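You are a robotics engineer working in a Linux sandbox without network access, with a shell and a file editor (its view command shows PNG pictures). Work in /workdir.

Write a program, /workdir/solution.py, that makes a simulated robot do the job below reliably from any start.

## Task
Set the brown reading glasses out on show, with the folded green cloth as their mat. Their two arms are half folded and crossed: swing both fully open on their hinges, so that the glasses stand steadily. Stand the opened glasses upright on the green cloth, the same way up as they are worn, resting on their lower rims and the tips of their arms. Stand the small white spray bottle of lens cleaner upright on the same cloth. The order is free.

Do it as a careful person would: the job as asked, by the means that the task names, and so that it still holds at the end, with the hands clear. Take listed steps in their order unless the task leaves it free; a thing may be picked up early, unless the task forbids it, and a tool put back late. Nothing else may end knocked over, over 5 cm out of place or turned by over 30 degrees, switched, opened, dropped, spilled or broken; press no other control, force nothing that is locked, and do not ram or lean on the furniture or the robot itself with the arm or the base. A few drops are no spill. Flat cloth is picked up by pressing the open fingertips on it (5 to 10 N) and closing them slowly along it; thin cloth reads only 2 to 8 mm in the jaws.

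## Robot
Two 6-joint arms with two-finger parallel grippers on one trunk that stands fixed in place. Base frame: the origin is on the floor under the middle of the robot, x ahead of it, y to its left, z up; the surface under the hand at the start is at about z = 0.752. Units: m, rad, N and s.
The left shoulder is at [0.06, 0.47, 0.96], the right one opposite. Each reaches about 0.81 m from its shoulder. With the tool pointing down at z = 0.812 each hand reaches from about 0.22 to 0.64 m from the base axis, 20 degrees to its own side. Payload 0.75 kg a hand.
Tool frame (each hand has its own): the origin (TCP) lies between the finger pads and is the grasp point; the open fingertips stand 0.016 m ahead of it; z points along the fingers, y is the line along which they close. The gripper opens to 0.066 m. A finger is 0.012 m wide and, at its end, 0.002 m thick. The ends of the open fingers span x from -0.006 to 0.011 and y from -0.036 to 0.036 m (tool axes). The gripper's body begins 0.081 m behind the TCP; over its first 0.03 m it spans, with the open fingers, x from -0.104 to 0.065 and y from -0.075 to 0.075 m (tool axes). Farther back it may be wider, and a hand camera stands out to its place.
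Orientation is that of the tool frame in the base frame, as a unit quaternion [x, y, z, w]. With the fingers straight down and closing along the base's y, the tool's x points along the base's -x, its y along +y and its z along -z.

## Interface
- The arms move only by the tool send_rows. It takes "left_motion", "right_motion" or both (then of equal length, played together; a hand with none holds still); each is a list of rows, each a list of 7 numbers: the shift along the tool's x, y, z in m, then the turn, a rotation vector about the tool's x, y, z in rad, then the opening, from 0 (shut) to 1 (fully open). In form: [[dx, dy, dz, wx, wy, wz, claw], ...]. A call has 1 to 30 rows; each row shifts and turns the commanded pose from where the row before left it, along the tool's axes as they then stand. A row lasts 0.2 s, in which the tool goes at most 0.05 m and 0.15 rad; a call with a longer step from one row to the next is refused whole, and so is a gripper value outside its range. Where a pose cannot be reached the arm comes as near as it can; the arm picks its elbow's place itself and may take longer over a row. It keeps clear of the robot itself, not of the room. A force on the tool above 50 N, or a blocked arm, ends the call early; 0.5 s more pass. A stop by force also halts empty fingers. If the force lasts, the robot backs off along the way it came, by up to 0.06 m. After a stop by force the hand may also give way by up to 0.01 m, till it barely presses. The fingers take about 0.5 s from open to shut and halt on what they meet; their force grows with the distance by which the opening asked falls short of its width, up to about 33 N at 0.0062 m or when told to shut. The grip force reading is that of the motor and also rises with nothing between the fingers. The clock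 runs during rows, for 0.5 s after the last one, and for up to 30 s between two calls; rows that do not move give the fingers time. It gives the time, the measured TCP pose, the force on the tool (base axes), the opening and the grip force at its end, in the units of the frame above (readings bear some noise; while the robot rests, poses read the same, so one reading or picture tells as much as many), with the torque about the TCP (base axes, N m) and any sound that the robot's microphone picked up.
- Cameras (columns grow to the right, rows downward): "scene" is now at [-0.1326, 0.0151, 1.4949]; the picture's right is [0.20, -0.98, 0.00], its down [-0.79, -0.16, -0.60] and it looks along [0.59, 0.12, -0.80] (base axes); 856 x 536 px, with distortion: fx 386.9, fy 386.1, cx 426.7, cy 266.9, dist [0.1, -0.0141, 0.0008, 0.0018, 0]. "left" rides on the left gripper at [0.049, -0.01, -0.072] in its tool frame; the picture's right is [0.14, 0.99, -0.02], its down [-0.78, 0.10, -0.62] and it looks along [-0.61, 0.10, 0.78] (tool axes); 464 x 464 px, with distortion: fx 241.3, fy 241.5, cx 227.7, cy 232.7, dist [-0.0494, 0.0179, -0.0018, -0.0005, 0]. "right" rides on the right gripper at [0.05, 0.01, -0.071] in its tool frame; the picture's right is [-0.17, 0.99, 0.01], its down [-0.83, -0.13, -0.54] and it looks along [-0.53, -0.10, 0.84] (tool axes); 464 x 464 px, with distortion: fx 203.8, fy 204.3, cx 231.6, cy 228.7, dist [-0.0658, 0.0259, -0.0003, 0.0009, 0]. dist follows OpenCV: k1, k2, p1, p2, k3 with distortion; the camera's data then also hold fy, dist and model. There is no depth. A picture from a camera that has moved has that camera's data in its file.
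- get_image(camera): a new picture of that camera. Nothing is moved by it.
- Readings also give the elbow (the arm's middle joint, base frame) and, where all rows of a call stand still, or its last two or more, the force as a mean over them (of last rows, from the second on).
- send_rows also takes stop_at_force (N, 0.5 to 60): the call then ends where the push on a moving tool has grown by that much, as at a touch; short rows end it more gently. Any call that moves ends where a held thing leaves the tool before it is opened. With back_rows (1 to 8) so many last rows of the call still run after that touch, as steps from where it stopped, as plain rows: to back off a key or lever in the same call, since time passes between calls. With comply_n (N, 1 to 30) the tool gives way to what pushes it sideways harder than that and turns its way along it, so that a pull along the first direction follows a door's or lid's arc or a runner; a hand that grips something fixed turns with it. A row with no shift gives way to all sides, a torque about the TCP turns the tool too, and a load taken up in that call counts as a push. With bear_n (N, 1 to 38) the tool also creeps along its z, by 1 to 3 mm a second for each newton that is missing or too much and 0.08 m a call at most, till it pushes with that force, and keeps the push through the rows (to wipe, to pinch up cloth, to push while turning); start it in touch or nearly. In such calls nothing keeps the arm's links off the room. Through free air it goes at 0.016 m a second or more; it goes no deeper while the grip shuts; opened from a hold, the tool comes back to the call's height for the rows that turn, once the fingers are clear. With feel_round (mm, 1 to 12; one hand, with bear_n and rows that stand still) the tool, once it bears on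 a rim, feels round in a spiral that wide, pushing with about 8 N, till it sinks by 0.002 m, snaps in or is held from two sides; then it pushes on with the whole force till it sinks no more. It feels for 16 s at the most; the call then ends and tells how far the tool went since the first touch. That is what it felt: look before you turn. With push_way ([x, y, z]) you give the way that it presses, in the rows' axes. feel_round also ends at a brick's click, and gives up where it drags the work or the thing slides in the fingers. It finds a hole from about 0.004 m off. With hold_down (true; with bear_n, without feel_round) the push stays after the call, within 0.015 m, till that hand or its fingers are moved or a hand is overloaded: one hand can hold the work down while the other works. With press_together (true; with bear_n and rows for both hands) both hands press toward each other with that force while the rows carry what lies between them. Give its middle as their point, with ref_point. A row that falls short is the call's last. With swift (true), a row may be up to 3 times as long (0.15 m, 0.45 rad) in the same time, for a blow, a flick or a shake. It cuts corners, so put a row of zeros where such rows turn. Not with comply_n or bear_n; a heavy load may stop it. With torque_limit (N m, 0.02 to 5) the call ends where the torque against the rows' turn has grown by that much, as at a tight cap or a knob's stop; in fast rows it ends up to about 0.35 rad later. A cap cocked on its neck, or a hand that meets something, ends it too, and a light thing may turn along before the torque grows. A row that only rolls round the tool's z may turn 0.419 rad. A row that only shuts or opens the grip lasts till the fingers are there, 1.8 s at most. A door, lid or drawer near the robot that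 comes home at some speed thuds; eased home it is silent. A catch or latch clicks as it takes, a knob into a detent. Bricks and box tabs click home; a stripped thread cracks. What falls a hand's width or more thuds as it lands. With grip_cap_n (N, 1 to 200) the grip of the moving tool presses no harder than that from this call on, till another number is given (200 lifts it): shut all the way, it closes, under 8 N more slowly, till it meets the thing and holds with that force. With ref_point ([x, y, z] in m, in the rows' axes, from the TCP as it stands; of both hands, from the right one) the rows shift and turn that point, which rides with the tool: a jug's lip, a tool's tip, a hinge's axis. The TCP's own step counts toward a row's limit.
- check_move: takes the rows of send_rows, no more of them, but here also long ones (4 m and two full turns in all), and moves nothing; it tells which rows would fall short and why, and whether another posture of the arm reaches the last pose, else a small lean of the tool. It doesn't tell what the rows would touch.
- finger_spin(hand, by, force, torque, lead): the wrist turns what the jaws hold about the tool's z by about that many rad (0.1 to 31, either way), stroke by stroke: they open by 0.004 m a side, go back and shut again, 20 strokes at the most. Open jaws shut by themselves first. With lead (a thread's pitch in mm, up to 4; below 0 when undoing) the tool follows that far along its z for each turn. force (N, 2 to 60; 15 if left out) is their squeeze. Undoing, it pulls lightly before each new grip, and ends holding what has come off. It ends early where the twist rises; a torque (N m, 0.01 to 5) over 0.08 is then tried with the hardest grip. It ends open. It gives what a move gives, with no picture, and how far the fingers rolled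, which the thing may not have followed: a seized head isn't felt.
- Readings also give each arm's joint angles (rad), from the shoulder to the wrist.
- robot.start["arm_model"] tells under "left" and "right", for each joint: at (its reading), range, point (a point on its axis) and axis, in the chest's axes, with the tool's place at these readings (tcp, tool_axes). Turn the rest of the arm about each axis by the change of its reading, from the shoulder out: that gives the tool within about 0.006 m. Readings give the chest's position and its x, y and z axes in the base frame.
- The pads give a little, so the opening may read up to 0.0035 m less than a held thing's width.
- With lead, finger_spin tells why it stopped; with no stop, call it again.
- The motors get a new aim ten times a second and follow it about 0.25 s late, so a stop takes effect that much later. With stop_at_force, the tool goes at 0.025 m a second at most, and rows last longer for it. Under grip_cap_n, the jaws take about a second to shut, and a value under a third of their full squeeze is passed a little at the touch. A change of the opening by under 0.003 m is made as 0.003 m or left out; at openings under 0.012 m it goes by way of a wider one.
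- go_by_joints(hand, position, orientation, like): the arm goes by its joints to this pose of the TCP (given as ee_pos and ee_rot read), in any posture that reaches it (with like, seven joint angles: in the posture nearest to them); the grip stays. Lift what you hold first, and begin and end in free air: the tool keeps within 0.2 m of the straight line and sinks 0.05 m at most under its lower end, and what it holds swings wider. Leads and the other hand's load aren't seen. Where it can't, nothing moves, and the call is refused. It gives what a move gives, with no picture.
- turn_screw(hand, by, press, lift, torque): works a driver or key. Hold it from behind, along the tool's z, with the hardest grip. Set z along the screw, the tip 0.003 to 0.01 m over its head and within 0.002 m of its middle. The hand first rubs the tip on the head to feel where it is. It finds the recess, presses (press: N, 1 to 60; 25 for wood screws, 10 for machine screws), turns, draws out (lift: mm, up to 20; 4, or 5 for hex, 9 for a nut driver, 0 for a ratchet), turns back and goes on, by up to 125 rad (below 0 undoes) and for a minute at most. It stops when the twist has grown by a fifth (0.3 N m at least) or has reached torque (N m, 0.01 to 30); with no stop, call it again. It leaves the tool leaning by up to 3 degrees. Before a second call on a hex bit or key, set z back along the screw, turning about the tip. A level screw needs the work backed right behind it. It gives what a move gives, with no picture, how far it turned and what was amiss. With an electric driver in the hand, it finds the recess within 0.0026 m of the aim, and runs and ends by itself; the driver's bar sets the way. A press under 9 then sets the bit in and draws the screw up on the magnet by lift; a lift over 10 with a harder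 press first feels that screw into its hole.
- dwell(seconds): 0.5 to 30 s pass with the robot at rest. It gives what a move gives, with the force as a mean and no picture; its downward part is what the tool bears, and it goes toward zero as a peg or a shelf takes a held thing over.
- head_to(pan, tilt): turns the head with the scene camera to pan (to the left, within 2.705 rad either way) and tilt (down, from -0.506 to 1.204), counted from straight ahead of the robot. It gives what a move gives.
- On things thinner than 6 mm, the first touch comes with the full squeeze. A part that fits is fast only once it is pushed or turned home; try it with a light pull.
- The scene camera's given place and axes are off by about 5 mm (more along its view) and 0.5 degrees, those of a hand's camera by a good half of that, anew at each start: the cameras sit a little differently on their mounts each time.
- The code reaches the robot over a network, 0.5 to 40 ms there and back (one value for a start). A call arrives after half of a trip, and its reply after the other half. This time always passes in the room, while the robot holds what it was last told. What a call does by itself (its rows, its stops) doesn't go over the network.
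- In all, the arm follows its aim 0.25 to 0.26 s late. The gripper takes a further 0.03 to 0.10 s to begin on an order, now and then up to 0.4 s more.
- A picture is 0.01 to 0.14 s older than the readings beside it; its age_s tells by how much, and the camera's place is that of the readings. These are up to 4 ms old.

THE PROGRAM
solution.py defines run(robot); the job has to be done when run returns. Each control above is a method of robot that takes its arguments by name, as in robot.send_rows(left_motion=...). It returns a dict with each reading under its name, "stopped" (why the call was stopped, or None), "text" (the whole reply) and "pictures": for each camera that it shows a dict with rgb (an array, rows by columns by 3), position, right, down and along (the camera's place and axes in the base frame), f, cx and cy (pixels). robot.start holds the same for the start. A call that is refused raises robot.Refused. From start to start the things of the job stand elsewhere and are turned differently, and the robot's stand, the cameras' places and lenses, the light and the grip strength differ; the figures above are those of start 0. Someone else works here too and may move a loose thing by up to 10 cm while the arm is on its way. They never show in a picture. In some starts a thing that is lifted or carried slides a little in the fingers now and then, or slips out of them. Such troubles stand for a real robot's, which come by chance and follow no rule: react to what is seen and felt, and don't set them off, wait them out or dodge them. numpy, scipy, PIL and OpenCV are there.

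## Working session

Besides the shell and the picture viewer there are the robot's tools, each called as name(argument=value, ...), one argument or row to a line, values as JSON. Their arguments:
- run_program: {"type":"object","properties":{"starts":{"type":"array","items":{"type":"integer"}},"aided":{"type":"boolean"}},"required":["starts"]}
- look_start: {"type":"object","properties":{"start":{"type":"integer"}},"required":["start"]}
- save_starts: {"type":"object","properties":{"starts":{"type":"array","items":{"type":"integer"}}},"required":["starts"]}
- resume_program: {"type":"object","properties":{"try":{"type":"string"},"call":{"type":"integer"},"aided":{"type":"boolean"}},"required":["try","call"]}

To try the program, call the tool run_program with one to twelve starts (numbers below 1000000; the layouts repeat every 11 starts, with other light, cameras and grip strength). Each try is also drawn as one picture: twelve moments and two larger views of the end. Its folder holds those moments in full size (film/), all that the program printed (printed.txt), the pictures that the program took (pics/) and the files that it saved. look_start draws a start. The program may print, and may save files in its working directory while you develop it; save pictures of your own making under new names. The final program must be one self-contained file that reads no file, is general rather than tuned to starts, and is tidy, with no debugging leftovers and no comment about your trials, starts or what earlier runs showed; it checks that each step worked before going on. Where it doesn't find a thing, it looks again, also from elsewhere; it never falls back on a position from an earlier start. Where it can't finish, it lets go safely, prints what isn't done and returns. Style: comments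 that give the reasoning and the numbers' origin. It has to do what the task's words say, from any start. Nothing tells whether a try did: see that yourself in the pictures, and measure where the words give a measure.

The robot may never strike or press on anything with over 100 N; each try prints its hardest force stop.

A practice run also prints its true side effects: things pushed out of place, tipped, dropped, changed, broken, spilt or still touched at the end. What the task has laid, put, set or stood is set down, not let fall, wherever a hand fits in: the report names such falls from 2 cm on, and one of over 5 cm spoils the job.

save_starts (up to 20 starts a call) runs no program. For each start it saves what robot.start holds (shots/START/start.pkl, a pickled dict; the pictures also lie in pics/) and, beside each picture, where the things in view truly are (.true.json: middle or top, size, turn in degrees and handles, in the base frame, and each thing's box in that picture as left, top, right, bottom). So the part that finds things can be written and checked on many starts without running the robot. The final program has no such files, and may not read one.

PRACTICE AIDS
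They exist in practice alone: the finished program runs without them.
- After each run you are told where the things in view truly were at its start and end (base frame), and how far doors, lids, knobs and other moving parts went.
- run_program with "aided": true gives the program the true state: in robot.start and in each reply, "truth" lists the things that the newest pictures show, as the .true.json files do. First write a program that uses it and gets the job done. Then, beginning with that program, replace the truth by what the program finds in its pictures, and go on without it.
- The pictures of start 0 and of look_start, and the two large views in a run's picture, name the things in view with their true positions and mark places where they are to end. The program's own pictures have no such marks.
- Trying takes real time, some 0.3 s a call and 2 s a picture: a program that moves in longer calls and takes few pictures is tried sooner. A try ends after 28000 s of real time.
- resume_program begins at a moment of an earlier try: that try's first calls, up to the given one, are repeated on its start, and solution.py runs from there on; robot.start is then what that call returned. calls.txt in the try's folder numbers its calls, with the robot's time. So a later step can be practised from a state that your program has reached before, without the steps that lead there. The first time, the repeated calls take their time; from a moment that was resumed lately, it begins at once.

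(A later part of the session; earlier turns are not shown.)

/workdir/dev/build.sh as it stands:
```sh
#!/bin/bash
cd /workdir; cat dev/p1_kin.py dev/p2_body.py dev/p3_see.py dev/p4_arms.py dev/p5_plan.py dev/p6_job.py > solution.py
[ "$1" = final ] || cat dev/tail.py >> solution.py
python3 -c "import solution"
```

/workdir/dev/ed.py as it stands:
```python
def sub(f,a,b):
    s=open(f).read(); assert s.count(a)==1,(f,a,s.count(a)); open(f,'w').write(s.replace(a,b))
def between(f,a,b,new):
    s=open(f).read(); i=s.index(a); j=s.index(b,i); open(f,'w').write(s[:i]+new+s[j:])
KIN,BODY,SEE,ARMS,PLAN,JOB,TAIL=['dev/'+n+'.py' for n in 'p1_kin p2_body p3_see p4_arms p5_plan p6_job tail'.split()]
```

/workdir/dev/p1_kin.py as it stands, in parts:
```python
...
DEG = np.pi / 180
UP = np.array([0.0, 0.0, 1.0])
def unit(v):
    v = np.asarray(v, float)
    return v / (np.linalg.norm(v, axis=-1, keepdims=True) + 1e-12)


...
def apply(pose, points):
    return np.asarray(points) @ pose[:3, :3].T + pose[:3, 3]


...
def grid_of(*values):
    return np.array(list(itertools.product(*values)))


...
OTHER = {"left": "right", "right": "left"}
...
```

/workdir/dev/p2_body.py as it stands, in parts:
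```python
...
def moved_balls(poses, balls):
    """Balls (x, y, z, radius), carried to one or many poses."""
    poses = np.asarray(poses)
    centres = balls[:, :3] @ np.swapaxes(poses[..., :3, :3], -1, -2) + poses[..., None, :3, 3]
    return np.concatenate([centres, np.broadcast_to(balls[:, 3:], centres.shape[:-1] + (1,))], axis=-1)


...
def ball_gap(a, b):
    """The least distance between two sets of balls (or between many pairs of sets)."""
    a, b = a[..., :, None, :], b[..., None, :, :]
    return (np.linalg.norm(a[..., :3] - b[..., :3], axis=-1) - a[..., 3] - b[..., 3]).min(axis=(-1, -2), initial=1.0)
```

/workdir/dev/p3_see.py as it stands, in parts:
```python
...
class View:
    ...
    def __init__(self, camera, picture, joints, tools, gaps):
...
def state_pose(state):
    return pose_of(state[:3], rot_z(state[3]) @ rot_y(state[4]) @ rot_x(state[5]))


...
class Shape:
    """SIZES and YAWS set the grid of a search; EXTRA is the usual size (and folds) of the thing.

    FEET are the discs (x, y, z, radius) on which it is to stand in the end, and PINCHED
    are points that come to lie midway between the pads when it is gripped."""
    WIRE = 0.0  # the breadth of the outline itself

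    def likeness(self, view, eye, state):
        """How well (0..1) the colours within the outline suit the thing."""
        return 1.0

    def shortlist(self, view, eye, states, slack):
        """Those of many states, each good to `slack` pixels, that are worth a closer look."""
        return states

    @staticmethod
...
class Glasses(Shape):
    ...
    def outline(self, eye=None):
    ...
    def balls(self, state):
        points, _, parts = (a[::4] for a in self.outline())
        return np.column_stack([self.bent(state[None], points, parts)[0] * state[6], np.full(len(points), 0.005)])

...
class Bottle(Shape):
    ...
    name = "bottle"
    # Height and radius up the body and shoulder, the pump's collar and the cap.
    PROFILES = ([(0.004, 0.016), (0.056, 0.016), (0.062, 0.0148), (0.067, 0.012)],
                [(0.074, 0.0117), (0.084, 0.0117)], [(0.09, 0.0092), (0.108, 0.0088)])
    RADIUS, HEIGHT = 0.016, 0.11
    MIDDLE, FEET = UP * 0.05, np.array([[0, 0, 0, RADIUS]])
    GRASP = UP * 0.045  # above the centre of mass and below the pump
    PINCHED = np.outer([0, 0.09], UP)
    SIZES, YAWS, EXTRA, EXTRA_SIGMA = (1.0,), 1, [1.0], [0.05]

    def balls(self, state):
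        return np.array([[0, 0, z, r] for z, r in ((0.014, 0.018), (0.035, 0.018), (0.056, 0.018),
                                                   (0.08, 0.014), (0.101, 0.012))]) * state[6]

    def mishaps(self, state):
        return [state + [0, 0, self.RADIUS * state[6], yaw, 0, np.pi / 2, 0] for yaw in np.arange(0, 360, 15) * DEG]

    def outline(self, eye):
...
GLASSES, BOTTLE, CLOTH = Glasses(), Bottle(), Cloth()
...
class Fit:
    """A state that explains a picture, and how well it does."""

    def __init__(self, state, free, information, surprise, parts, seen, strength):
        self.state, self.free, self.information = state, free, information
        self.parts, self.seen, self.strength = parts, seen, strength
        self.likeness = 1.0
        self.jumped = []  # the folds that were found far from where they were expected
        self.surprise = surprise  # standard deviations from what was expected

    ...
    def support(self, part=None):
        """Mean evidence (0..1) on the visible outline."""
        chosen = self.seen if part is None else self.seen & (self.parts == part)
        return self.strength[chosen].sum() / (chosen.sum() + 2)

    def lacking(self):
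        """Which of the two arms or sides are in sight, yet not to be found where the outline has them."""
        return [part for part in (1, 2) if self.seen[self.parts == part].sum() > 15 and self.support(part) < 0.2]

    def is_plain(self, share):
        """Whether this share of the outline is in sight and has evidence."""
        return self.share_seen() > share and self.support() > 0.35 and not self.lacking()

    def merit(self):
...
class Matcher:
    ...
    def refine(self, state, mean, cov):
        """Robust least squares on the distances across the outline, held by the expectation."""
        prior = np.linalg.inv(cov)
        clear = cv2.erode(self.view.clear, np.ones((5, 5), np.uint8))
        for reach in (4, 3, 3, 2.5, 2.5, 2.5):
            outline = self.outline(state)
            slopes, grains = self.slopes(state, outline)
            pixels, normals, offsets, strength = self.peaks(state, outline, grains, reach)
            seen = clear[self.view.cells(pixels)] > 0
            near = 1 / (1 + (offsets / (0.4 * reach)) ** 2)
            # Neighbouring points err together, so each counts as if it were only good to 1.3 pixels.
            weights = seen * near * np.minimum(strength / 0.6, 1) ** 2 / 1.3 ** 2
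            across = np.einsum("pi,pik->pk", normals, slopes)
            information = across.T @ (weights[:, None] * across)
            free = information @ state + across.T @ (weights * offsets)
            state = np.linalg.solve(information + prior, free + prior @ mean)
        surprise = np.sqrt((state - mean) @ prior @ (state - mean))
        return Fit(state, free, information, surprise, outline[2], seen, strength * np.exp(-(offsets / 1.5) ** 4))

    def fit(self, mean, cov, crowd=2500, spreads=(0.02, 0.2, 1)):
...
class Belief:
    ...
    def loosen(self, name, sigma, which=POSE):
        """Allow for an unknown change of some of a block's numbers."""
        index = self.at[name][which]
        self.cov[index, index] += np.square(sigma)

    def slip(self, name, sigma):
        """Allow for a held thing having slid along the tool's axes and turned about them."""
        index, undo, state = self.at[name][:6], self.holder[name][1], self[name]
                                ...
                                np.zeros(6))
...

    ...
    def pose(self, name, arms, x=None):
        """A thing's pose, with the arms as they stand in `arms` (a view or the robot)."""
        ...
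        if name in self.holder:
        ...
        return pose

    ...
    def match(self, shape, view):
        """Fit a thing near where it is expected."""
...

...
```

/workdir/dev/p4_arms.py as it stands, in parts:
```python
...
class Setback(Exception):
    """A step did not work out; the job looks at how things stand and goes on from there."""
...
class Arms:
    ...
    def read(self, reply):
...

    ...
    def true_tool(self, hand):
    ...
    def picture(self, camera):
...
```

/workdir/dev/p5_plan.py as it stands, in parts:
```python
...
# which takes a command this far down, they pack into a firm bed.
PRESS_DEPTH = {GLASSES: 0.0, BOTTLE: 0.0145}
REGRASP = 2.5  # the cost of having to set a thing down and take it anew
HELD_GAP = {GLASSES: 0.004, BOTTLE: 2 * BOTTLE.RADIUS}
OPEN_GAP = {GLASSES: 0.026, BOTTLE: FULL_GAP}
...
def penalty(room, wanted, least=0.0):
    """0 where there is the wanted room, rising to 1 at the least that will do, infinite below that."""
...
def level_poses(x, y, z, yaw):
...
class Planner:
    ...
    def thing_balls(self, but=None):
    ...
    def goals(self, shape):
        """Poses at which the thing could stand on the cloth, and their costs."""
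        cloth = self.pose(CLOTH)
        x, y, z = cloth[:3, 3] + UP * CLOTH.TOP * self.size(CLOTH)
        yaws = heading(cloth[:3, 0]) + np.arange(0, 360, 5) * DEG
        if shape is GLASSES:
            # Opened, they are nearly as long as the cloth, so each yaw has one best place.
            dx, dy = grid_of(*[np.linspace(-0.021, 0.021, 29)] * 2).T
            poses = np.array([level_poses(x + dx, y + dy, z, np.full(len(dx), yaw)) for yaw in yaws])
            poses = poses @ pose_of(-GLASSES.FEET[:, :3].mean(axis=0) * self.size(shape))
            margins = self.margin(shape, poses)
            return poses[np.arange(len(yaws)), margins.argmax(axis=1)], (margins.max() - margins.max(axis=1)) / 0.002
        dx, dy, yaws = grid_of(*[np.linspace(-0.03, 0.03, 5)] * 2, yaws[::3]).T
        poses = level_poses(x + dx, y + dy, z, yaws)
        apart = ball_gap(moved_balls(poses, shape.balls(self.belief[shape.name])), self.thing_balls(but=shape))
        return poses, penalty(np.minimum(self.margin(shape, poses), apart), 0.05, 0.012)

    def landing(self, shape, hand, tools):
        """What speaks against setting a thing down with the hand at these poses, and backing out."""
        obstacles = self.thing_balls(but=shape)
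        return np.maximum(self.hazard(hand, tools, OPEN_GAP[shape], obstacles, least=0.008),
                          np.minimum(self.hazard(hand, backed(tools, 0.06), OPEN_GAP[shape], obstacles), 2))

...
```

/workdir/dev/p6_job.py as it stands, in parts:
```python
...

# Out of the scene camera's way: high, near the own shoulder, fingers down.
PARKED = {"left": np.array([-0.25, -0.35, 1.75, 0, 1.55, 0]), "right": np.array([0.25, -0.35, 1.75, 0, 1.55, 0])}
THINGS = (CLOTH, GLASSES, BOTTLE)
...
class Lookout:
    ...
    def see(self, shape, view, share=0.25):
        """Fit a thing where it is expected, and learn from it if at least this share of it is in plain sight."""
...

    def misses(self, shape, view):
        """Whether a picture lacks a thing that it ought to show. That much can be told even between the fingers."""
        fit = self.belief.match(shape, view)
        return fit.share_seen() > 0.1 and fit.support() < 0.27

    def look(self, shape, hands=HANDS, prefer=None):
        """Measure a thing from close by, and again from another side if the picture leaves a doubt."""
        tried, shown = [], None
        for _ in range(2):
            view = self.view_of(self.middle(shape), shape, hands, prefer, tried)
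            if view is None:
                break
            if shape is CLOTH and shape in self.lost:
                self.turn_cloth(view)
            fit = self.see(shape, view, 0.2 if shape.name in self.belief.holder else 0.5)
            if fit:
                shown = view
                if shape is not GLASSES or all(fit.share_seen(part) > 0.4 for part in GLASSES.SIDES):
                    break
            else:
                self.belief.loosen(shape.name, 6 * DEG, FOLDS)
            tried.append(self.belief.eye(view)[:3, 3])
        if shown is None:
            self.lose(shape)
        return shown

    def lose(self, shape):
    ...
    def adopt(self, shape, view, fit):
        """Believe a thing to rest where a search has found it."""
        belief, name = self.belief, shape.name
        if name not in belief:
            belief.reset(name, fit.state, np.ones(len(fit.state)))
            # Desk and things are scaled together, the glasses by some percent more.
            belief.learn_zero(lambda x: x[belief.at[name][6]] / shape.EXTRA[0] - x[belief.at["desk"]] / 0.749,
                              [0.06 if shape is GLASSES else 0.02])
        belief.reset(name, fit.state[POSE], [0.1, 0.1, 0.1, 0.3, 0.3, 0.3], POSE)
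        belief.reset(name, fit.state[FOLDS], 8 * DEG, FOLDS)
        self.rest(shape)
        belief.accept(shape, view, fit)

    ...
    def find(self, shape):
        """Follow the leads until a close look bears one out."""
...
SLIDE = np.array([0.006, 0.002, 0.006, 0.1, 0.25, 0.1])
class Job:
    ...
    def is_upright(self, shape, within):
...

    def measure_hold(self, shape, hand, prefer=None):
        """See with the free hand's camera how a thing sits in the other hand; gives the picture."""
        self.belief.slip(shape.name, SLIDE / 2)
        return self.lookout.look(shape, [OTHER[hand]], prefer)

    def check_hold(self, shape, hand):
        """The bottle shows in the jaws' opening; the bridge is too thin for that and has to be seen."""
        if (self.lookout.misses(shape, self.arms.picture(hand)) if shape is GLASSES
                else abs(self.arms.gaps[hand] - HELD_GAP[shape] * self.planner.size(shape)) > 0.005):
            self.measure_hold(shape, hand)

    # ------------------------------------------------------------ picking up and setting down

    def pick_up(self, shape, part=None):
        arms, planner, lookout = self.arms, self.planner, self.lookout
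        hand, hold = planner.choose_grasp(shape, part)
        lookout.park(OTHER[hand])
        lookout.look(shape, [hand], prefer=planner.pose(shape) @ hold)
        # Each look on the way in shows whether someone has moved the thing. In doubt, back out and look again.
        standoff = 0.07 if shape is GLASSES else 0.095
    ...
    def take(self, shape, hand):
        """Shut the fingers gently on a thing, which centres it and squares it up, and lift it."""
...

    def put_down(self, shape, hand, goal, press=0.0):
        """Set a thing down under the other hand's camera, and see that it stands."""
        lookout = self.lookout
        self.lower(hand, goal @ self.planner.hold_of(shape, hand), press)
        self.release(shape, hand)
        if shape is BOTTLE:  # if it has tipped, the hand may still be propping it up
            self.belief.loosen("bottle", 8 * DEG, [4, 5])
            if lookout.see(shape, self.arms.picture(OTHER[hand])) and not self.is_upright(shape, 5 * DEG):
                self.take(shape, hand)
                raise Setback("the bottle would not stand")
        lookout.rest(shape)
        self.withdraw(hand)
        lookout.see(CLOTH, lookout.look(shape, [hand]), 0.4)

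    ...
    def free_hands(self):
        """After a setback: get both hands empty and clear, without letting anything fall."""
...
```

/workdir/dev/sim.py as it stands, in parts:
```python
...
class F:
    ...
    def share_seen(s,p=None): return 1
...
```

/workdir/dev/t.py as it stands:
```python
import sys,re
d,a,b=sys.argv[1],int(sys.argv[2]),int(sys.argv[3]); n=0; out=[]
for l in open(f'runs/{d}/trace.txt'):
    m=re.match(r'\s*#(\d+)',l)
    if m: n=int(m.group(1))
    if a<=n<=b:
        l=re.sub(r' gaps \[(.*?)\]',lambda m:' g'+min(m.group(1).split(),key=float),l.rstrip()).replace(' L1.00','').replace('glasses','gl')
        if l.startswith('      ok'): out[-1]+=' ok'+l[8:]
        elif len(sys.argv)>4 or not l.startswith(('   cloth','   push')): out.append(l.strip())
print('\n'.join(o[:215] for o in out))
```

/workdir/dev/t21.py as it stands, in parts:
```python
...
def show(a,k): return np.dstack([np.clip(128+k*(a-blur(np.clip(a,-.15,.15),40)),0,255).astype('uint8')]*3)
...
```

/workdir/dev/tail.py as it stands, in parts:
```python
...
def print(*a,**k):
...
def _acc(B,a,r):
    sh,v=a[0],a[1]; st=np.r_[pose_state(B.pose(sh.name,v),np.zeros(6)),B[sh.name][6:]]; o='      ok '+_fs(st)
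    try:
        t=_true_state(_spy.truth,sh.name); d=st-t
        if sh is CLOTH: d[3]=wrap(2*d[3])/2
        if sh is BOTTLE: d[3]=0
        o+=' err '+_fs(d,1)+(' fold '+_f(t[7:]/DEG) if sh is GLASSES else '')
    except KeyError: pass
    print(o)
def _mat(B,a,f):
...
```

View /workdir/v/a.png

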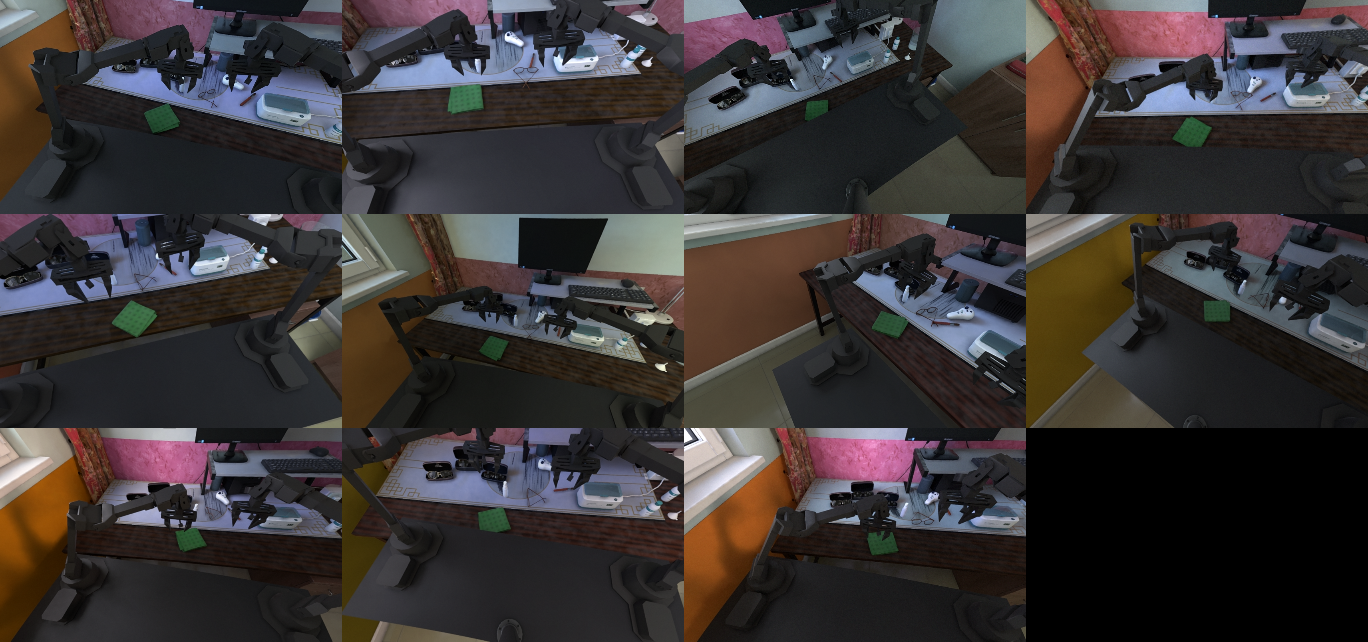

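```bash
cd /workdir && python3 - <<'E'
exec(open('dev/ed.py').read())
sub(JOB,'''# Out of the scene camera's way: high, near the own shoulder, fingers down.
PARKED = {"left": np.array([-0.25,''','''# Out of the scene camera's way: high, near the own shoulder, fingers down; the right hand also away from the shelf.
PARKED = {"left": np.array([0.1,''')
# thresholds by shape
sub(SEE,'''    WIRE = 0.0  # the breadth of the outline itself
''','''    WIRE = 0.0  # the breadth of the outline itself
    PLAIN = 0.35  # the mean evidence that a true outline has at the least
''')
sub(SEE,'''    SIZES, YAWS, EXTRA, EXTRA_SIGMA = (1.0,), 1, [1.0], [0.05]
''','''    PLAIN = 0.54  # stripes on the desk mat and bottles of other makes earn up to 0.5
    SIZES, YAWS, EXTRA, EXTRA_SIGMA = (1.0,), 1, [1.0], [0.03]
''')
sub(SEE,'''    def __init__(self, state, free, information, surprise, parts, seen, strength):
        self.state, self.free, self.information = state, free, information''','''    def __init__(self, shape, state, free, information, surprise, parts, seen, strength):
        self.shape, self.state, self.free, self.information = shape, state, free, information''')
sub(SEE,'''        return [part for part in (1, 2) if self.seen[self.parts == part].sum() > 15 and self.support(part) < 0.2]
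''','''        return [part for part in (1, 2)
                if self.seen[self.parts == part].sum() > 15 and self.support(part) < 0.57 * self.shape.PLAIN]
''')
sub(SEE,'''self.support() > 0.35 and not self.lacking()
''','''self.support() > self.shape.PLAIN and not self.lacking()

    def is_absent(self):
        """Whether the picture lacks a thing that it ought to show. That much can be told even between the fingers."""
        return self.share_seen() > 0.1 and self.support() < 0.77 * self.shape.PLAIN
''')
sub(SEE,'''        return Fit(state, free, information, surprise, outline[2], seen, strength * np.exp(-(offsets / 1.5) ** 4))
''','''        strength *= np.exp(-(offsets / 1.5) ** 4)
        return Fit(self.shape, state, free, information, surprise, outline[2], seen, strength)
''')
between(JOB,'    def misses(self','    def look(self','''    def misses(self, shape, view):
        return self.belief.match(shape, view).is_absent()

''')
sub(JOB,'[0.06 if shape is GLASSES else 0.02]','[0.06 if shape is GLASSES else 0.015]')
# the bottle's place
sub(PLAN,'''PRESS_DEPTH = {GLASSES: 0.0, BOTTLE: 0.0145}
''','''PRESS_DEPTH = {GLASSES: 0.0, BOTTLE: 0.0145}
BED_DEPTH = 0.002
''')
between(PLAN,'        dx, dy, yaws = grid_of(*[np.linspace(-0.03','    def landing','''        # The layers lie flattest in the middle, which the glasses leave free.
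        dx, dy, yaws = grid_of(*[np.linspace(-0.02, 0.02, 5)] * 2, yaws[::3]).T
        poses = level_poses(x + dx, y + dy, z - BED_DEPTH, yaws)
        apart = ball_gap(moved_balls(poses, shape.balls(self.belief[shape.name])), self.thing_balls(but=shape))
        return poses, penalty(apart, 0.035, 0.012) + (np.hypot(dx, dy) / 0.018) ** 2

''')
between(JOB,'    def measure_hold','    # ------------------------------------------------------------ picking up','''    def measure_hold(self, shape, hand, prefer=None):
        """See with the free hand's camera how a thing sits in the other hand; gives the picture."""
        self.belief.slip(shape.name, SLIDE / 2)
        if shape is BOTTLE:
            self.check_hold(shape, hand)
            self.lookout.see(shape, self.arms.picture(hand), 0.2)  # its lean shows best from close by
        return self.lookout.look(shape, [OTHER[hand]], prefer)

    def check_hold(self, shape, hand):
        """The bottle shows in the jaws' opening; the bridge is too thin for that and has to be seen."""
        if shape is BOTTLE and self.arms.gaps[hand] < BOTTLE.RADIUS / 2:
            self.lookout.lose(shape)
        if shape is GLASSES and self.lookout.misses(shape, self.arms.picture(hand)):
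            self.measure_hold(shape, hand)

''')
sub(JOB,'''        if shape is BOTTLE:  # if it has tipped, the hand may still be propping it up
            self.belief.loosen("bottle", 8 * DEG, [4, 5])
            if lookout.see(shape, self.arms.picture(OTHER[hand])) and not self.is_upright(shape, 5 * DEG):
                self.take(shape, hand)
                raise Setback("the bottle would not stand")
''','''        if shape is BOTTLE and self.props_bottle(hand):
            self.take(shape, hand)
            raise Setback("the bottle would not stand")
''')
sub(JOB,'''    def put_down(self, shape, hand, goal, press=0.0):
        """Set a thing down under the other hand's camera, and see that it stands."""''','''    def props_bottle(self, hand):
        """Whether the bottle has tipped against one of the fingers that have just let it go."""
        self.belief.loosen("bottle", 8 * DEG, [4, 5])
        return (self.lookout.see(BOTTLE, self.arms.picture(hand))
                and abs(self.planner.pose(BOTTLE)[:2, 2] @ self.arms.true_tool(hand)[:2, 1]) > np.sin(6 * DEG))

    def put_down(self, shape, hand, goal, press=0.0):
        """Set a thing down, and see that it stands."""''')
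# dev: true axis of the bottle
sub(TAIL,'''        if sh is BOTTLE: d[3]=0
''','''        if sh is BOTTLE:
            T=_spy.truth; P=state_pose(st); d[3:6]=0; d[:3]=apply(P,UP*.0415*st[6])-T['spray bottle']['centre']; d[5]=t[5]
            if 'spray cap' in T: d[4]=np.arccos(min(1,P[:3,2]@unit(np.subtract(T['spray cap']['centre'],T['spray bottle']['centre']))))
''')
E
cat > dev/exp4.py <<'E'
def _run(self):
    L,P=self.lookout,self.planner
    for sh in THINGS: L.find(sh)
    for k in range(5):
        try:
            if BOTTLE in L.lost and not L.find(BOTTLE): break
            if CLOTH in L.lost and not L.find(CLOTH): break
            (self.set_aside if k%2 else self.stand_on_cloth)(BOTTLE,self.pick_up(BOTTLE))
        except Setback as e:
            print('Setback:',e)
            if 'no hand' in str(e): break
            self.free_hands()
Job.run=_run
E
dev/build.sh; sed -i 's/^Arms.allows.*/Job.props_bottle=lambda *a:False/' dev/sim.py; (timeout 500 python3 dev/sim.py v h0 > /tmp/s0 2>&1 &  timeout 500 python3 dev/sim.py v h1 > /tmp/s1 2>&1; wait); cat /tmp/s0 /tmp/s1 | cut -c1-220
```

```text
0 ok Gl o1(4.9) o2(1.1) c(0.6) Bl c(1.1) |
   left ['stand_on_cloth', 'put_down', 'withdraw', 'follow'] [-0.93  1.01  0.63  0.45  2.16 -2.47] 5 6
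   left ['put_down', 'look', 'view_of', 'travel'] [-0.93  0.95  0.63  0.45  2.16 -2.47] 0 31
1 ok Gr o1(0.8) o2(0.5) c(inf) aside Gl c(0.3) Bl c(0.7) | room -64@c(0.7)
2 ok Gr o1(4.4) o2(0.7) c(0.3) Bl c(0.4) |
14 ok Gr o2(4.1) o1(1.1) c(0.5) Br c(1.3) |
4 ok Gr o1(4.3) o2(0.8) c(0.2) Bl c(0.8) |
5 ok Gl o1(5.0) o2(1.6) c(0.3) Bl c(1.6) |
7 ok Gr o1(2.0) o2(0.6) c(inf) aside Gl c(0.2) Bl c(0.5) |
   right ['g', 'pick_up', 'take', 'follow'] [ 0.46  0.81  1.17 -0.1   0.37 -3.04] 3 4
   right ['set_out_glasses', 'g', 'open_arm', 'follow'] [ 0.46  0.81  1.17 -0.1   0.37 -3.04] 0 30
8 ok Gr o1(4.3) o2(1.0) c(0.8) Br c(0.6) | room -111@G
218 ok Gl o2(2.1) o1(0.6) c(0.9) Bl c(1.0) |
109 ok Gl o1(1.8) o2(0.7) c(0.5) Bl c(1.6) |
220 ok Gl o2(4.2) o1(1.4) c(0.6) Bl c(2.2) |
12 ok Gr o2(4.7) o1(1.2) c(inf) aside Gl c(0.3) Bl c(1.4) |
3 ok Gr o1(1.5) o2(0.7) c(inf) aside Gr c(0.3) Bl c(0.6) | clutter 11@Ggame 
223 ok Gr o2(4.9) o1(1.3) c(inf) aside Gl c(4.4) Bl c(1.1) |
15 ok Gl o2(4.1) o1(0.8) c(0.7) Bl c(1.0) |
17 ok Gl o1(3.9) o2(1.1) c(0.4) Bl c(0.3) | clutter 11@Glens 
18 ok Gr o2(5.7) o1(1.8) c(0.2) Br c(0.4) |
   left ['stand_on_cloth', 'put_down', 'withdraw', 'follow'] [-1.07  1.03  0.81 -0.05  2.11 -0.06] 5 6
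   left ['put_down', 'look', 'view_of', 'travel'] [-1.07  0.97  0.81 -0.05  2.11 -0.06] 0 29
9 ok Gl o1(3.9) o2(0.7) c(3.1) Bl c(0.5) | room -6@c(3.1)
10 ok Gr o2(1.0) o1(0.5) c(0.1) Br c(0.3) |
```

```bash
cd /workdir && dev/build.sh && cat dev/exp4.py >> solution.py
```

```text
(no output)
```

run_program(
  starts=[105,100,4,107],
  aided=true,
)

```text
start 105: the program ran to its end; ended at 288 s after 156 calls; force stops 0; side effects: none; picture: runs/029_start105/film.png
truly, at the start (base frame, m): reading glasses left temple middle [0.588, 0.387, 0.82], turned to 34.3 degrees (shut 84.0, open 0.0); reading glasses right temple middle [0.62, 0.38, 0.82], turned to 40.0 degrees (shut 88.0, open 0.0); reading glasses middle [0.635, 0.45, 0.821], turned 158.0 degrees; folded cleaning cloth middle [0.394, 0.513, 0.807]; spray bottle middle [0.634, 0.621, 0.842], turned -101.0 degrees; cleaner start button middle [0.569, -0.021, 0.886], slid to -0.0 (shut 0.0, open 0.002); cleaner lid middle [0.633, 0.046, 0.896], turned to -0.0 degrees (shut 0.0, open 98.0); ultrasonic cleaner middle [0.621, 0.045, 0.842], turned -88.0 degrees; refill bottle middle [0.573, -0.198, 0.854], turned -104.0 degrees; spray cap middle [0.634, 0.621, 0.903], turned -101.0 degrees; spray pump middle [0.634, 0.621, 0.851], turned -101.0 degrees; lens brush middle [0.655, 0.324, 0.805], turned -44.0 degrees
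truly, at the end (base frame, m): reading glasses left temple middle [0.588, 0.387, 0.82], turned to 34.3 degrees (shut 84.0, open 0.0); reading glasses right temple middle [0.62, 0.38, 0.82], turned to 40.0 degrees (shut 88.0, open 0.0); reading glasses middle [0.635, 0.45, 0.821], turned 158.0 degrees; folded cleaning cloth middle [0.394, 0.513, 0.806]; spray bottle middle [0.393, 0.509, 0.854], turned -96.0 degrees; spray cap middle [0.39, 0.508, 0.914], turned -96.0 degrees; spray pump middle [0.392, 0.509, 0.862], turned -96.0 degrees; cleaner lid middle [0.633, 0.046, 0.896], turned to -0.0 degrees (shut 0.0, open 98.0); ultrasonic cleaner middle [0.621, 0.045, 0.842], turned -88.0 degrees; lens brush middle [0.655, 0.324, 0.805], turned -44.0 degrees
truly, parts that move: reading glasses left temple turns from 84 (shut) to 0 (open) degrees: 34.3 at the start, 34.3 to 34.3 on the way, 34.3 at the end; reading glasses right temple turns from 88 (shut) to 0 (open) degrees: 40 at the start, 40 to 40 on the way, 40 at the end; cleaner start button slides from 0 (shut) to 2 (open) mm: -0 at the start, -0 to -0 on the way, -0 at the end; cleaner lid turns from 0 (shut) to 98 (open) degrees: -0 at the start, -0 to -0 on the way, -0 at the end; lower controller button slides from 0 (shut) to 2 (open) mm: -0 at the start, -0 to -0 on the way, -0 at the end; thumb stick turns from 0 (shut) to 20 (open) degrees: 0 at the start, 0 to 0 on the way, 0 at the end; upper controller button slides from 0 (shut) to 2 (open) mm: -0 at the start, -0 to -0 on the way, -0 at the end; blue glasses case lid turns from 0 (shut) to 100 (open) degrees: 100 at the start, 100 to 100 on the way, 100 at the end
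TRUE feet [-81 -131 -140 -244] z 3 tilt [0 0] fold [34.3 40.0] bottle tilt 2 in 67
cpu 35 desk 0.7961 [-1.0 -0.4 0.7 4.0 -0.9 -2.1] [-0.2 -0.4 0.2 2.0 -2.1 -0.5]

start 100: the program ran to its end; ended at 263 s after 151 calls; force stops 0; side effects: none; picture: runs/029_start100/film.png
truly, at the start (base frame, m): reading glasses left temple middle [0.477, -0.121, 0.814], turned to 34.7 degrees (shut 84.0, open 0.0); reading glasses right temple middle [0.484, -0.152, 0.814], turned to 41.7 degrees (shut 88.0, open 0.0); reading glasses middle [0.555, -0.14, 0.816], turned 90.0 degrees; folded cleaning cloth middle [0.39, 0.196, 0.801]; spray bottle middle [0.594, 0.129, 0.836], turned -115.0 degrees; spray cap middle [0.594, 0.129, 0.895], turned -115.0 degrees; spray pump middle [0.594, 0.129, 0.844], turned -115.0 degrees; cleaner lid middle [0.609, -0.429, 0.889], turned to -0.0 degrees (shut 0.0, open 98.0); cleaner start button middle [0.546, -0.494, 0.879], slid to -0.0 (shut 0.0, open 0.002); ultrasonic cleaner middle [0.598, -0.43, 0.835], turned -89.0 degrees; lens brush middle [0.659, -0.195, 0.799], turned -18.0 degrees
truly, at the end (base frame, m): reading glasses left temple middle [0.477, -0.121, 0.814], turned to 34.7 degrees (shut 84.0, open 0.0); reading glasses right temple middle [0.484, -0.152, 0.814], turned to 41.7 degrees (shut 88.0, open 0.0); reading glasses middle [0.555, -0.14, 0.816], turned 90.0 degrees; folded cleaning cloth middle [0.391, 0.196, 0.8]; spray bottle middle [0.394, 0.195, 0.847], turned -84.0 degrees; spray button middle [0.394, 0.193, 0.91], slid to -0.0 (shut 0.0, open 0.004); spray cap middle [0.394, 0.194, 0.907], turned -84.0 degrees; spray pump middle [0.394, 0.195, 0.855], turned -84.0 degrees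; grey sunglasses middle [0.724, 0.232, 0.809], turned -98.0 degrees; blue glasses case middle [0.717, 0.234, 0.803], turned -97.0 degrees; lens brush middle [0.659, -0.195, 0.799], turned -18.0 degrees; blue glasses case lid middle [0.772, 0.227, 0.842], turned to 100.0 degrees (shut 0.0, open 100.0)
truly, parts that move: reading glasses left temple turns from 84 (shut) to 0 (open) degrees: 34.7 at the start, 34.7 to 34.7 on the way, 34.7 at the end; reading glasses right temple turns from 88 (shut) to 0 (open) degrees: 41.7 at the start, 41.7 to 41.7 on the way, 41.7 at the end; cleaner lid turns from 0 (shut) to 98 (open) degrees: -0 at the start, -0 to -0 on the way, -0 at the end; cleaner start button slides from 0 (shut) to 2 (open) mm: -0 at the start, -0 to -0 on the way, -0 at the end; thumb stick turns from 0 (shut) to 20 (open) degrees: 0 at the start, 0 to 0 on the way, 0 at the end; blue glasses case lid turns from 0 (shut) to 100 (open) degrees: 100 at the start, 100 to 100 on the way, 100 at the end; spray button slides from 0 (shut) to 4 (open) mm: -0 at the start, -0 to -0 on the way, -0 at the end; grey sunglasses right temple turns from 88 (shut) to 0 (open) degrees: 88.4 at the start, 88.4 to 88.4 on the way, 88.4 at the end
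TRUE feet [-230 -307 -185 -320] z 2 tilt [0 -1] fold [34.7 41.7] bottle tilt 2 in 70
cpu 30 desk 0.7914 [-0.6 0.0 0.4 1.5 -0.3 -0.2] [1.1 0.1 0.1 -3.8 1.2 2.7]

start 4: the program ran to its end; ended at 300 s after 165 calls; force stops 0; side effects: none; picture: runs/029_start4/film.png
truly, at the start (base frame, m): reading glasses left temple middle [0.576, -0.081, 0.811], turned to 34.7 degrees (shut 84.0, open 0.0); reading glasses right temple middle [0.603, -0.07, 0.811], turned to 40.7 degrees (shut 88.0, open 0.0); reading glasses middle [0.577, -0.009, 0.812], turned -166.0 degrees; folded cleaning cloth middle [0.348, 0.046, 0.798]; spray bottle middle [0.627, 0.13, 0.834], turned -114.0 degrees; spray cap middle [0.627, 0.13, 0.894], turned -114.0 degrees; spray pump middle [0.627, 0.13, 0.842], turned -114.0 degrees
truly, at the end (base frame, m): reading glasses left temple middle [0.576, -0.081, 0.811], turned to 34.7 degrees (shut 84.0, open 0.0); reading glasses right temple middle [0.603, -0.07, 0.811], turned to 40.7 degrees (shut 88.0, open 0.0); reading glasses middle [0.577, -0.009, 0.812], turned -166.0 degrees; folded cleaning cloth middle [0.348, 0.046, 0.798]; spray bottle middle [0.352, 0.048, 0.845], turned -6.0 degrees; spray button middle [0.353, 0.047, 0.908], slid to -0.0 (shut 0.0, open 0.004); spray cap middle [0.353, 0.047, 0.905], turned -6.0 degrees; spray pump middle [0.352, 0.048, 0.853], turned -6.0 degrees; grey sunglasses middle [0.769, 0.221, 0.807], turned -100.0 degrees; blue glasses case middle [0.762, 0.223, 0.801], turned -99.0 degrees; blue glasses case lid middle [0.817, 0.214, 0.84], turned to 100.0 degrees (shut 0.0, open 100.0)
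truly, parts that move: reading glasses left temple turns from 84 (shut) to 0 (open) degrees: 34.7 at the start, 34.7 to 34.7 on the way, 34.7 at the end; reading glasses right temple turns from 88 (shut) to 0 (open) degrees: 40.7 at the start, 40.7 to 40.7 on the way, 40.7 at the end; cleaner start button slides from 0 (shut) to 2 (open) mm: -0 at the start, -0 to -0 on the way, -0 at the end; cleaner lid turns from 0 (shut) to 98 (open) degrees: -0 at the start, -0 to -0 on the way, -0 at the end; thumb stick turns from 0 (shut) to 20 (open) degrees: 0 at the start, 0 to 0 on the way, 0 at the end; blue glasses case lid turns from 0 (shut) to 100 (open) degrees: 100 at the start, 100 to 100 on the way, 100 at the end; grey sunglasses right temple turns from 88 (shut) to 0 (open) degrees: 88.4 at the start, 88.4 to 88.4 on the way, 88.4 at the end; grey sunglasses left temple turns from 84 (shut) to 0 (open) degrees: 83.5 at the start, 83.5 to 83.5 on the way, 83.5 at the end
TRUE feet [-100 -138 -202 -269] z 2 tilt [0 0] fold [34.7 40.7] bottle tilt 2 in 73
cpu 31 desk 0.7886 [2.6 0.1 -0.4 -6.8 2.2 -0.6] [1.1 0.1 -0.0 -3.2 0.6 -1.3]

start 107: the program ran to its end; ended at 216 s after 108 calls; force stops 0; side effects: spray tipped; picture: runs/029_start107/film.png
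truly, at the start (base frame, m): reading glasses left temple middle [0.687, -0.247, 0.823], turned to 36.1 degrees (shut 84.0, open 0.0); reading glasses right temple middle [0.708, -0.231, 0.823], turned to 42.0 degrees (shut 88.0, open 0.0); reading glasses middle [0.671, -0.178, 0.823], turned -154.0 degrees; folded cleaning cloth middle [0.41, -0.047, 0.81]; spray bottle middle [0.644, -0.068, 0.846], turned -122.0 degrees; spray cap middle [0.644, -0.068, 0.905], turned -122.0 degrees; spray pump middle [0.644, -0.068, 0.854], turned -122.0 degrees; grey sunglasses middle [0.752, 0.052, 0.819], turned -96.0 degrees; blue glasses case middle [0.744, 0.053, 0.812], turned -94.0 degrees
truly, at the end (base frame, m): reading glasses left temple middle [0.687, -0.247, 0.823], turned to 36.1 degrees (shut 84.0, open 0.0); reading glasses right temple middle [0.708, -0.231, 0.823], turned to 42.0 degrees (shut 88.0, open 0.0); reading glasses middle [0.671, -0.178, 0.823], turned -154.0 degrees; folded cleaning cloth middle [0.41, -0.047, 0.81]; spray bottle middle [0.456, 0.003, 0.83], turned 117.0 degrees; spray pump middle [0.463, 0.006, 0.829], turned 117.0 degrees; spray cap middle [0.509, 0.027, 0.82], turned 117.0 degrees; blue glasses case middle [0.744, 0.053, 0.812], turned -94.0 degrees; grey sunglasses middle [0.752, 0.052, 0.819], turned -96.0 degrees; grey sunglasses right temple middle [0.76, 0.049, 0.815], turned to 88.4 degrees (shut 88.0, open 0.0); grey sunglasses left temple middle [0.764, 0.053, 0.809], turned to 83.5 degrees (shut 84.0, open 0.0); blue glasses case lid middle [0.8, 0.049, 0.852], turned to 100.0 degrees (shut 0.0, open 100.0); brown glasses case middle [0.702, 0.406, 0.812], turned -79.0 degrees; silver sunglasses middle [0.71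, 0.408, 0.82], turned -78.0 degrees; cleaner lid middle [0.664, -0.615, 0.899], turned to -0.0 degrees (shut 0.0, open 98.0)
truly, parts that move: reading glasses left temple turns from 84 (shut) to 0 (open) degrees: 36.1 at the start, 36.1 to 36.1 on the way, 36.1 at the end; reading glasses right temple turns from 88 (shut) to 0 (open) degrees: 42 at the start, 42 to 42 on the way, 42 at the end; blue glasses case lid turns from 0 (shut) to 100 (open) degrees: 100 at the start, 100 to 100 on the way, 100 at the end; thumb stick turns from 0 (shut) to 20 (open) degrees: 0 at the start, 0 to 0 on the way, 0 at the end; lower controller button slides from 0 (shut) to 2 (open) mm: -0 at the start, -0 to -0 on the way, -0 at the end; upper controller button slides from 0 (shut) to 2 (open) mm: -0 at the start, -0 to -0 on the way, -0 at the end; cleaner lid turns from 0 (shut) to 98 (open) degrees: -0 at the start, -0 to -0 on the way, -0 at the end; spray button slides from 0 (shut) to 4 (open) mm: -0 at the start, -0 to -0 on the way, -0 at the end
@101 Setback: the bottle: not where expected
@107 Setback: no hand reaches the bottle
TRUE feet [-141 -140 -278 -277] z 3 tilt [0 0] fold [36.1 42.0] bottle tilt 100 in 20
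cpu 27 desk 0.7983 [-1.2 0.7 -0.8 2.8 -1.1 -1.6] [-1.6 0.5 -0.5 3.2 1.1 1.0]
```

```bash
cd /workdir && python3 dev/t.py 029_start107 76 108 | cut -c1-190; for s in 105 100 4; do python3 dev/t.py 029_start$s 20 200 | grep -E "g(2|3|4)[0-9]\.[0-9]" | sed -E 's/#([0-9]+) (.):bottle sup ([0-9.]+).* g([0-9]+)\.[0-9]( ok.*err \[([-0-9.]+ ){4}([-0-9.]+) ([-0-9]+).*)?/\1\2 \3 g\4 e\7 T\8;/' | grep -v cloth | tr '\n' ' '; echo; done; awk '$1>=86 && $1<=99' runs/029_start107/moves.txt | cut -c1-200; python3 dev/show.py 4 260 029_start107:88,89,90,91,92,95,96,97,98,99,100,101
```

```text
#76 r:bottle sup 0.83 seen 1.00 sur 2.0 [0.79 0.80 0.79] g66.1 ok [334 118 798 89 -0 0 108] err [2.7 -0.2 -1.5 0.0 0.0 0.0 1.9]
#78 r:bottle sup 0.81 seen 1.00 sur 1.8 L0.97 [0.78 0.81 0.68] g66.1 ok [334 117 797 88 -0 -0 108] err [2.6 -0.8 -1.9 0.0 0.2 0.0 1.8]
#82 r:bottle sup 0.72 seen 1.00 sur 1.6 L0.75 [0.74 0.74 0.51] g66.1
#84 t=171 stand_on_cloth bottle right
#86 r:bottle sup 0.74 seen 0.72 sur 0.9 L0.71 [0.69 0.74 0.65] g32.2 ok [413 -45 829 82 -2 0 108] err [1.8 -0.6 -2.9 0.0 1.4 0.0 1.9]
#88 l:bottle sup 0.83 seen 0.51 sur 1.8 L0.92 [0.76 0.67 0.80] g32.2 ok [413 -47 829 81 -1 0 108] err [1.8 -1.8 -3.7 0.0 0.1 0.0 1.7]
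#88 l:cloth sup 0.60 seen 0.82 sur 0.9 [0.60] g32.2 ok [411 -49 797 -156 1 -0 107] err [1.3 -1.9 -2.3 -0.5 0.6 -0.4 1.2]
#88 t=180 put_down bottle right
#95 r:bottle sup 0.26 seen 0.86 sur 2.1 L0.00 [0.26 0.21 0.27] g45.5
#99 r:bottle sup 0.24 seen 1.00 sur 1.3 L0.00 [0.24 0.20 0.25] g66.1
#101 r:bottle sup 0.22 seen 1.00 sur 2.4 L0.00 [0.26 0.20 0.15] g66.1
Setback: the bottle: not where expected
#101 t=198 free_hands
#101 t=198 find bottle
#104 search bottle right ['0.63/0.73@[0.42 -0.02]L', '0.63/0.72@[0.42 -0.01]L', '0.61/0.73@[0.42 -0.02]L'] ok [417 -18 834 111 -0 94 108] err [2.3 -5.1 1.1 0.0 6.8 100.0 1.7]
#107 l:bottle sup 0.78 seen 1.00 sur 2.7 L0.76 [0.70 0.77 0.76] g66.1 ok [417 -19 837 113 -0 101 108] err [1.5 -4.2 -1.3 0.0 1.2 100.0 1.9]
#107 t=216 pick_up bottle
Setback: no hand reaches the bottle
TRUE feet [-141 -140 -278 -277] z 3 tilt [0 0] fold [36.1 42.0] bottle tilt 100 in 20
cpu 27 desk 0.7983 [-1.2 0.7 -0.8 2.8 -1.1 -1.6] [-1.6 0.5 -0.5 3.2 1.1 1.0]
27l 0.76 g31 e0.5 T4; 30r 0.74 g31 e1.2 T4; 36l 0.72 g44 e0.8 T2; 52l 0.78 g32 e0.6 T3; 54r 0.83 g32 e1.7 T3; 63l 0.74 g44 e0.7 T0; 80l 0.79 g32 e0.5 T0; 82r 0.76 g32 e0.6 T0; 88l 0.75 g44 e0.9 T3; 107l 0.85 g32 e0.7 T1; 109r 0.85 g32 e0.2 T1; 118l 0.79 g44 e1.3 T0; 137l 0.78 g32 e1.1 T2; 140r 0.79 g32 e0.5 T2; 151l 0.77 g45 e1.4 T3; 
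27l 0.64 g31 e1.0 T0; 29r 0.84 g31 e1.0 T0; 37l 0.65 g44 e0.7 T2; 55l 0.83 g31 e1.4 T1; 57r 0.85 g31 e0.6 T1; 64l 0.80 g44 e0.7 T0; 81l 0.79 g31 e1.3 T0; 83r 0.83 g31 e0.4 T0; 92l 0.79 g44 e0.3 T0; 110l 0.86 g31 e0.7 T2; 112r 0.88 g31 e1.1 T2; 121l 0.82 g44 e0.4 T0; 137l 0.82 g31 e1.1 T1; 139r 0.83 g31 e0.9 T1; 146l 0.77 g44 e0.4 T2; 
29l 0.74 g32 e0.8 T1; 31r 0.81 g32 e0.3 T1; 40l 0.68 g45 e1.3 T1; 60r 0.73 g32 e1.7 T0; 62l 0.84 g32 e1.1 T0; 70r 0.74 g44 e0.9 T0; 89r 0.79 g32 e1.7 T0; 91l 0.82 g32 e0.4 T1; 102r 0.79 g44 e0.6 T2; 121r 0.82 g32 e1.4 T1; 124l 0.82 g32 e1.2 T1; 131r 0.77 g45 e1.8 T0; 149r 0.81 g32 e1.3 T1; 151l 0.81 g32 e0.6 T1; 160r 0.76 g45 e0.7 T2; 
87 179.6 left 21 [0.4432, 0.0832, 0.9668] [0.466, 0.522, 0.0, 1.527, 1.271, 1.145, 0.585] F [-14.9, 9.0, 0.1] gap 0.0661 0.0 other 0.0322
89 180.7 right 1 [0.4046, -0.0462, 0.8801] [0.778, 0.527, 0.0, 1.499, 0.435, 0.78, -1.08] F [-15.0, -12.3, -1.5] gap 0.0322 15.0 other 0.0661
90 181.4 right 1 [0.4065, -0.0448, 0.8742] [0.778, 0.543, 0.0, 1.496, 0.443, 0.768, -1.087] F [-13.0, -11.3, 0.9] gap 0.0322 15.7 other 0.0661
91 185.3 right 17 [0.4047, -0.0462, 0.8603] [0.777, 0.56, 0.0, 1.518, 0.464, 0.737, -1.119] F [-3.6, -2.3, -9.8] gap 0.0322 15.5 other 0.0661
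92 186.3 right 2 [0.4049, -0.0466, 0.8622] [0.777, 0.557, 0.0, 1.515, 0.459, 0.744, -1.112] F [-3.2, -3.2, -9.8] gap 0.0322 15.7 other 0.0661
93 187.6 right 4 [0.4054, -0.0463, 0.8636] [0.777, 0.555, 0.0, 1.513, 0.461, 0.745, -1.112] F [0.6, 1.1, -8.0] gap 0.0333 3.7 other 0.0661
94 188.9 right 3 [0.4063, -0.0463, 0.8653] [0.775, 0.553, 0.0, 1.51, 0.459, 0.749, -1.108] F [5.6, 5.1, -6.3] gap 0.0455 0.1 other 0.0661
96 190.5 right 1 [0.4063, -0.0461, 0.8656] [0.775, 0.553, 0.0, 1.51, 0.461, 0.749, -1.107] F [-1.6, -0.8, -7.0] gap 0.0633 0.0 other 0.0661
97 192.2 right 6 [0.4038, -0.0919, 0.9416] [0.707, 0.349, 0.0, 1.574, 0.422, 0.902, -1.098] F [13.3, 12.6, -2.3] gap 0.0633 0.0 other 0.0661
98 194.1 right 6 [0.3938, -0.1285, 0.9849] [0.644, 0.25, 0.0, 1.562, 0.417, 1.101, -1.237] F [-14.8, -10.0, -5.2] gap 0.0661 0.1 other 0.0661
```

View /workdir/v/a.png

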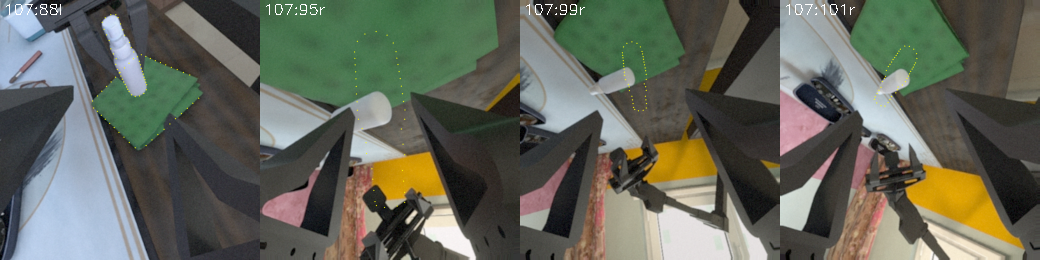

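```bash
cd /workdir && sed -n 88,95p runs/029_start107/calls.txt | cut -c1-200; cat > solution.py <<'E'
import numpy as np
def run(robot):
    def st(tag,r=None):
        T={t['name']:t for t in robot.get_image(camera='left')['truth']}; b=T['spray bottle']; c=T.get('spray cap',b)
        print(tag,r and r['time_s'],r and r['right_finger_gap'],r and r['right_ee_pos'],b['centre'],(np.subtract(c['centre'],b['centre'])*1e3).round(),b['tilt'],b['foot_top_z'],T['folded cleaning cloth']['centre'][2])
        return T
    T=st('0'); print(T['folded cleaning cloth'])
    for g in (0,0,.0363,.0363,.0363,.040,.045):
        st(g,robot.send_rows(right_motion=[[0]*6+[g/.066]],grip_cap_n=1))
E
```

```text
88 179.6 s get_image
89 180.7 s send_rows
90 181.4 s send_rows
91 185.3 s send_rows
92 186.3 s send_rows
93 187.6 s send_rows
94 188.9 s send_rows
95 188.9 s get_image
```

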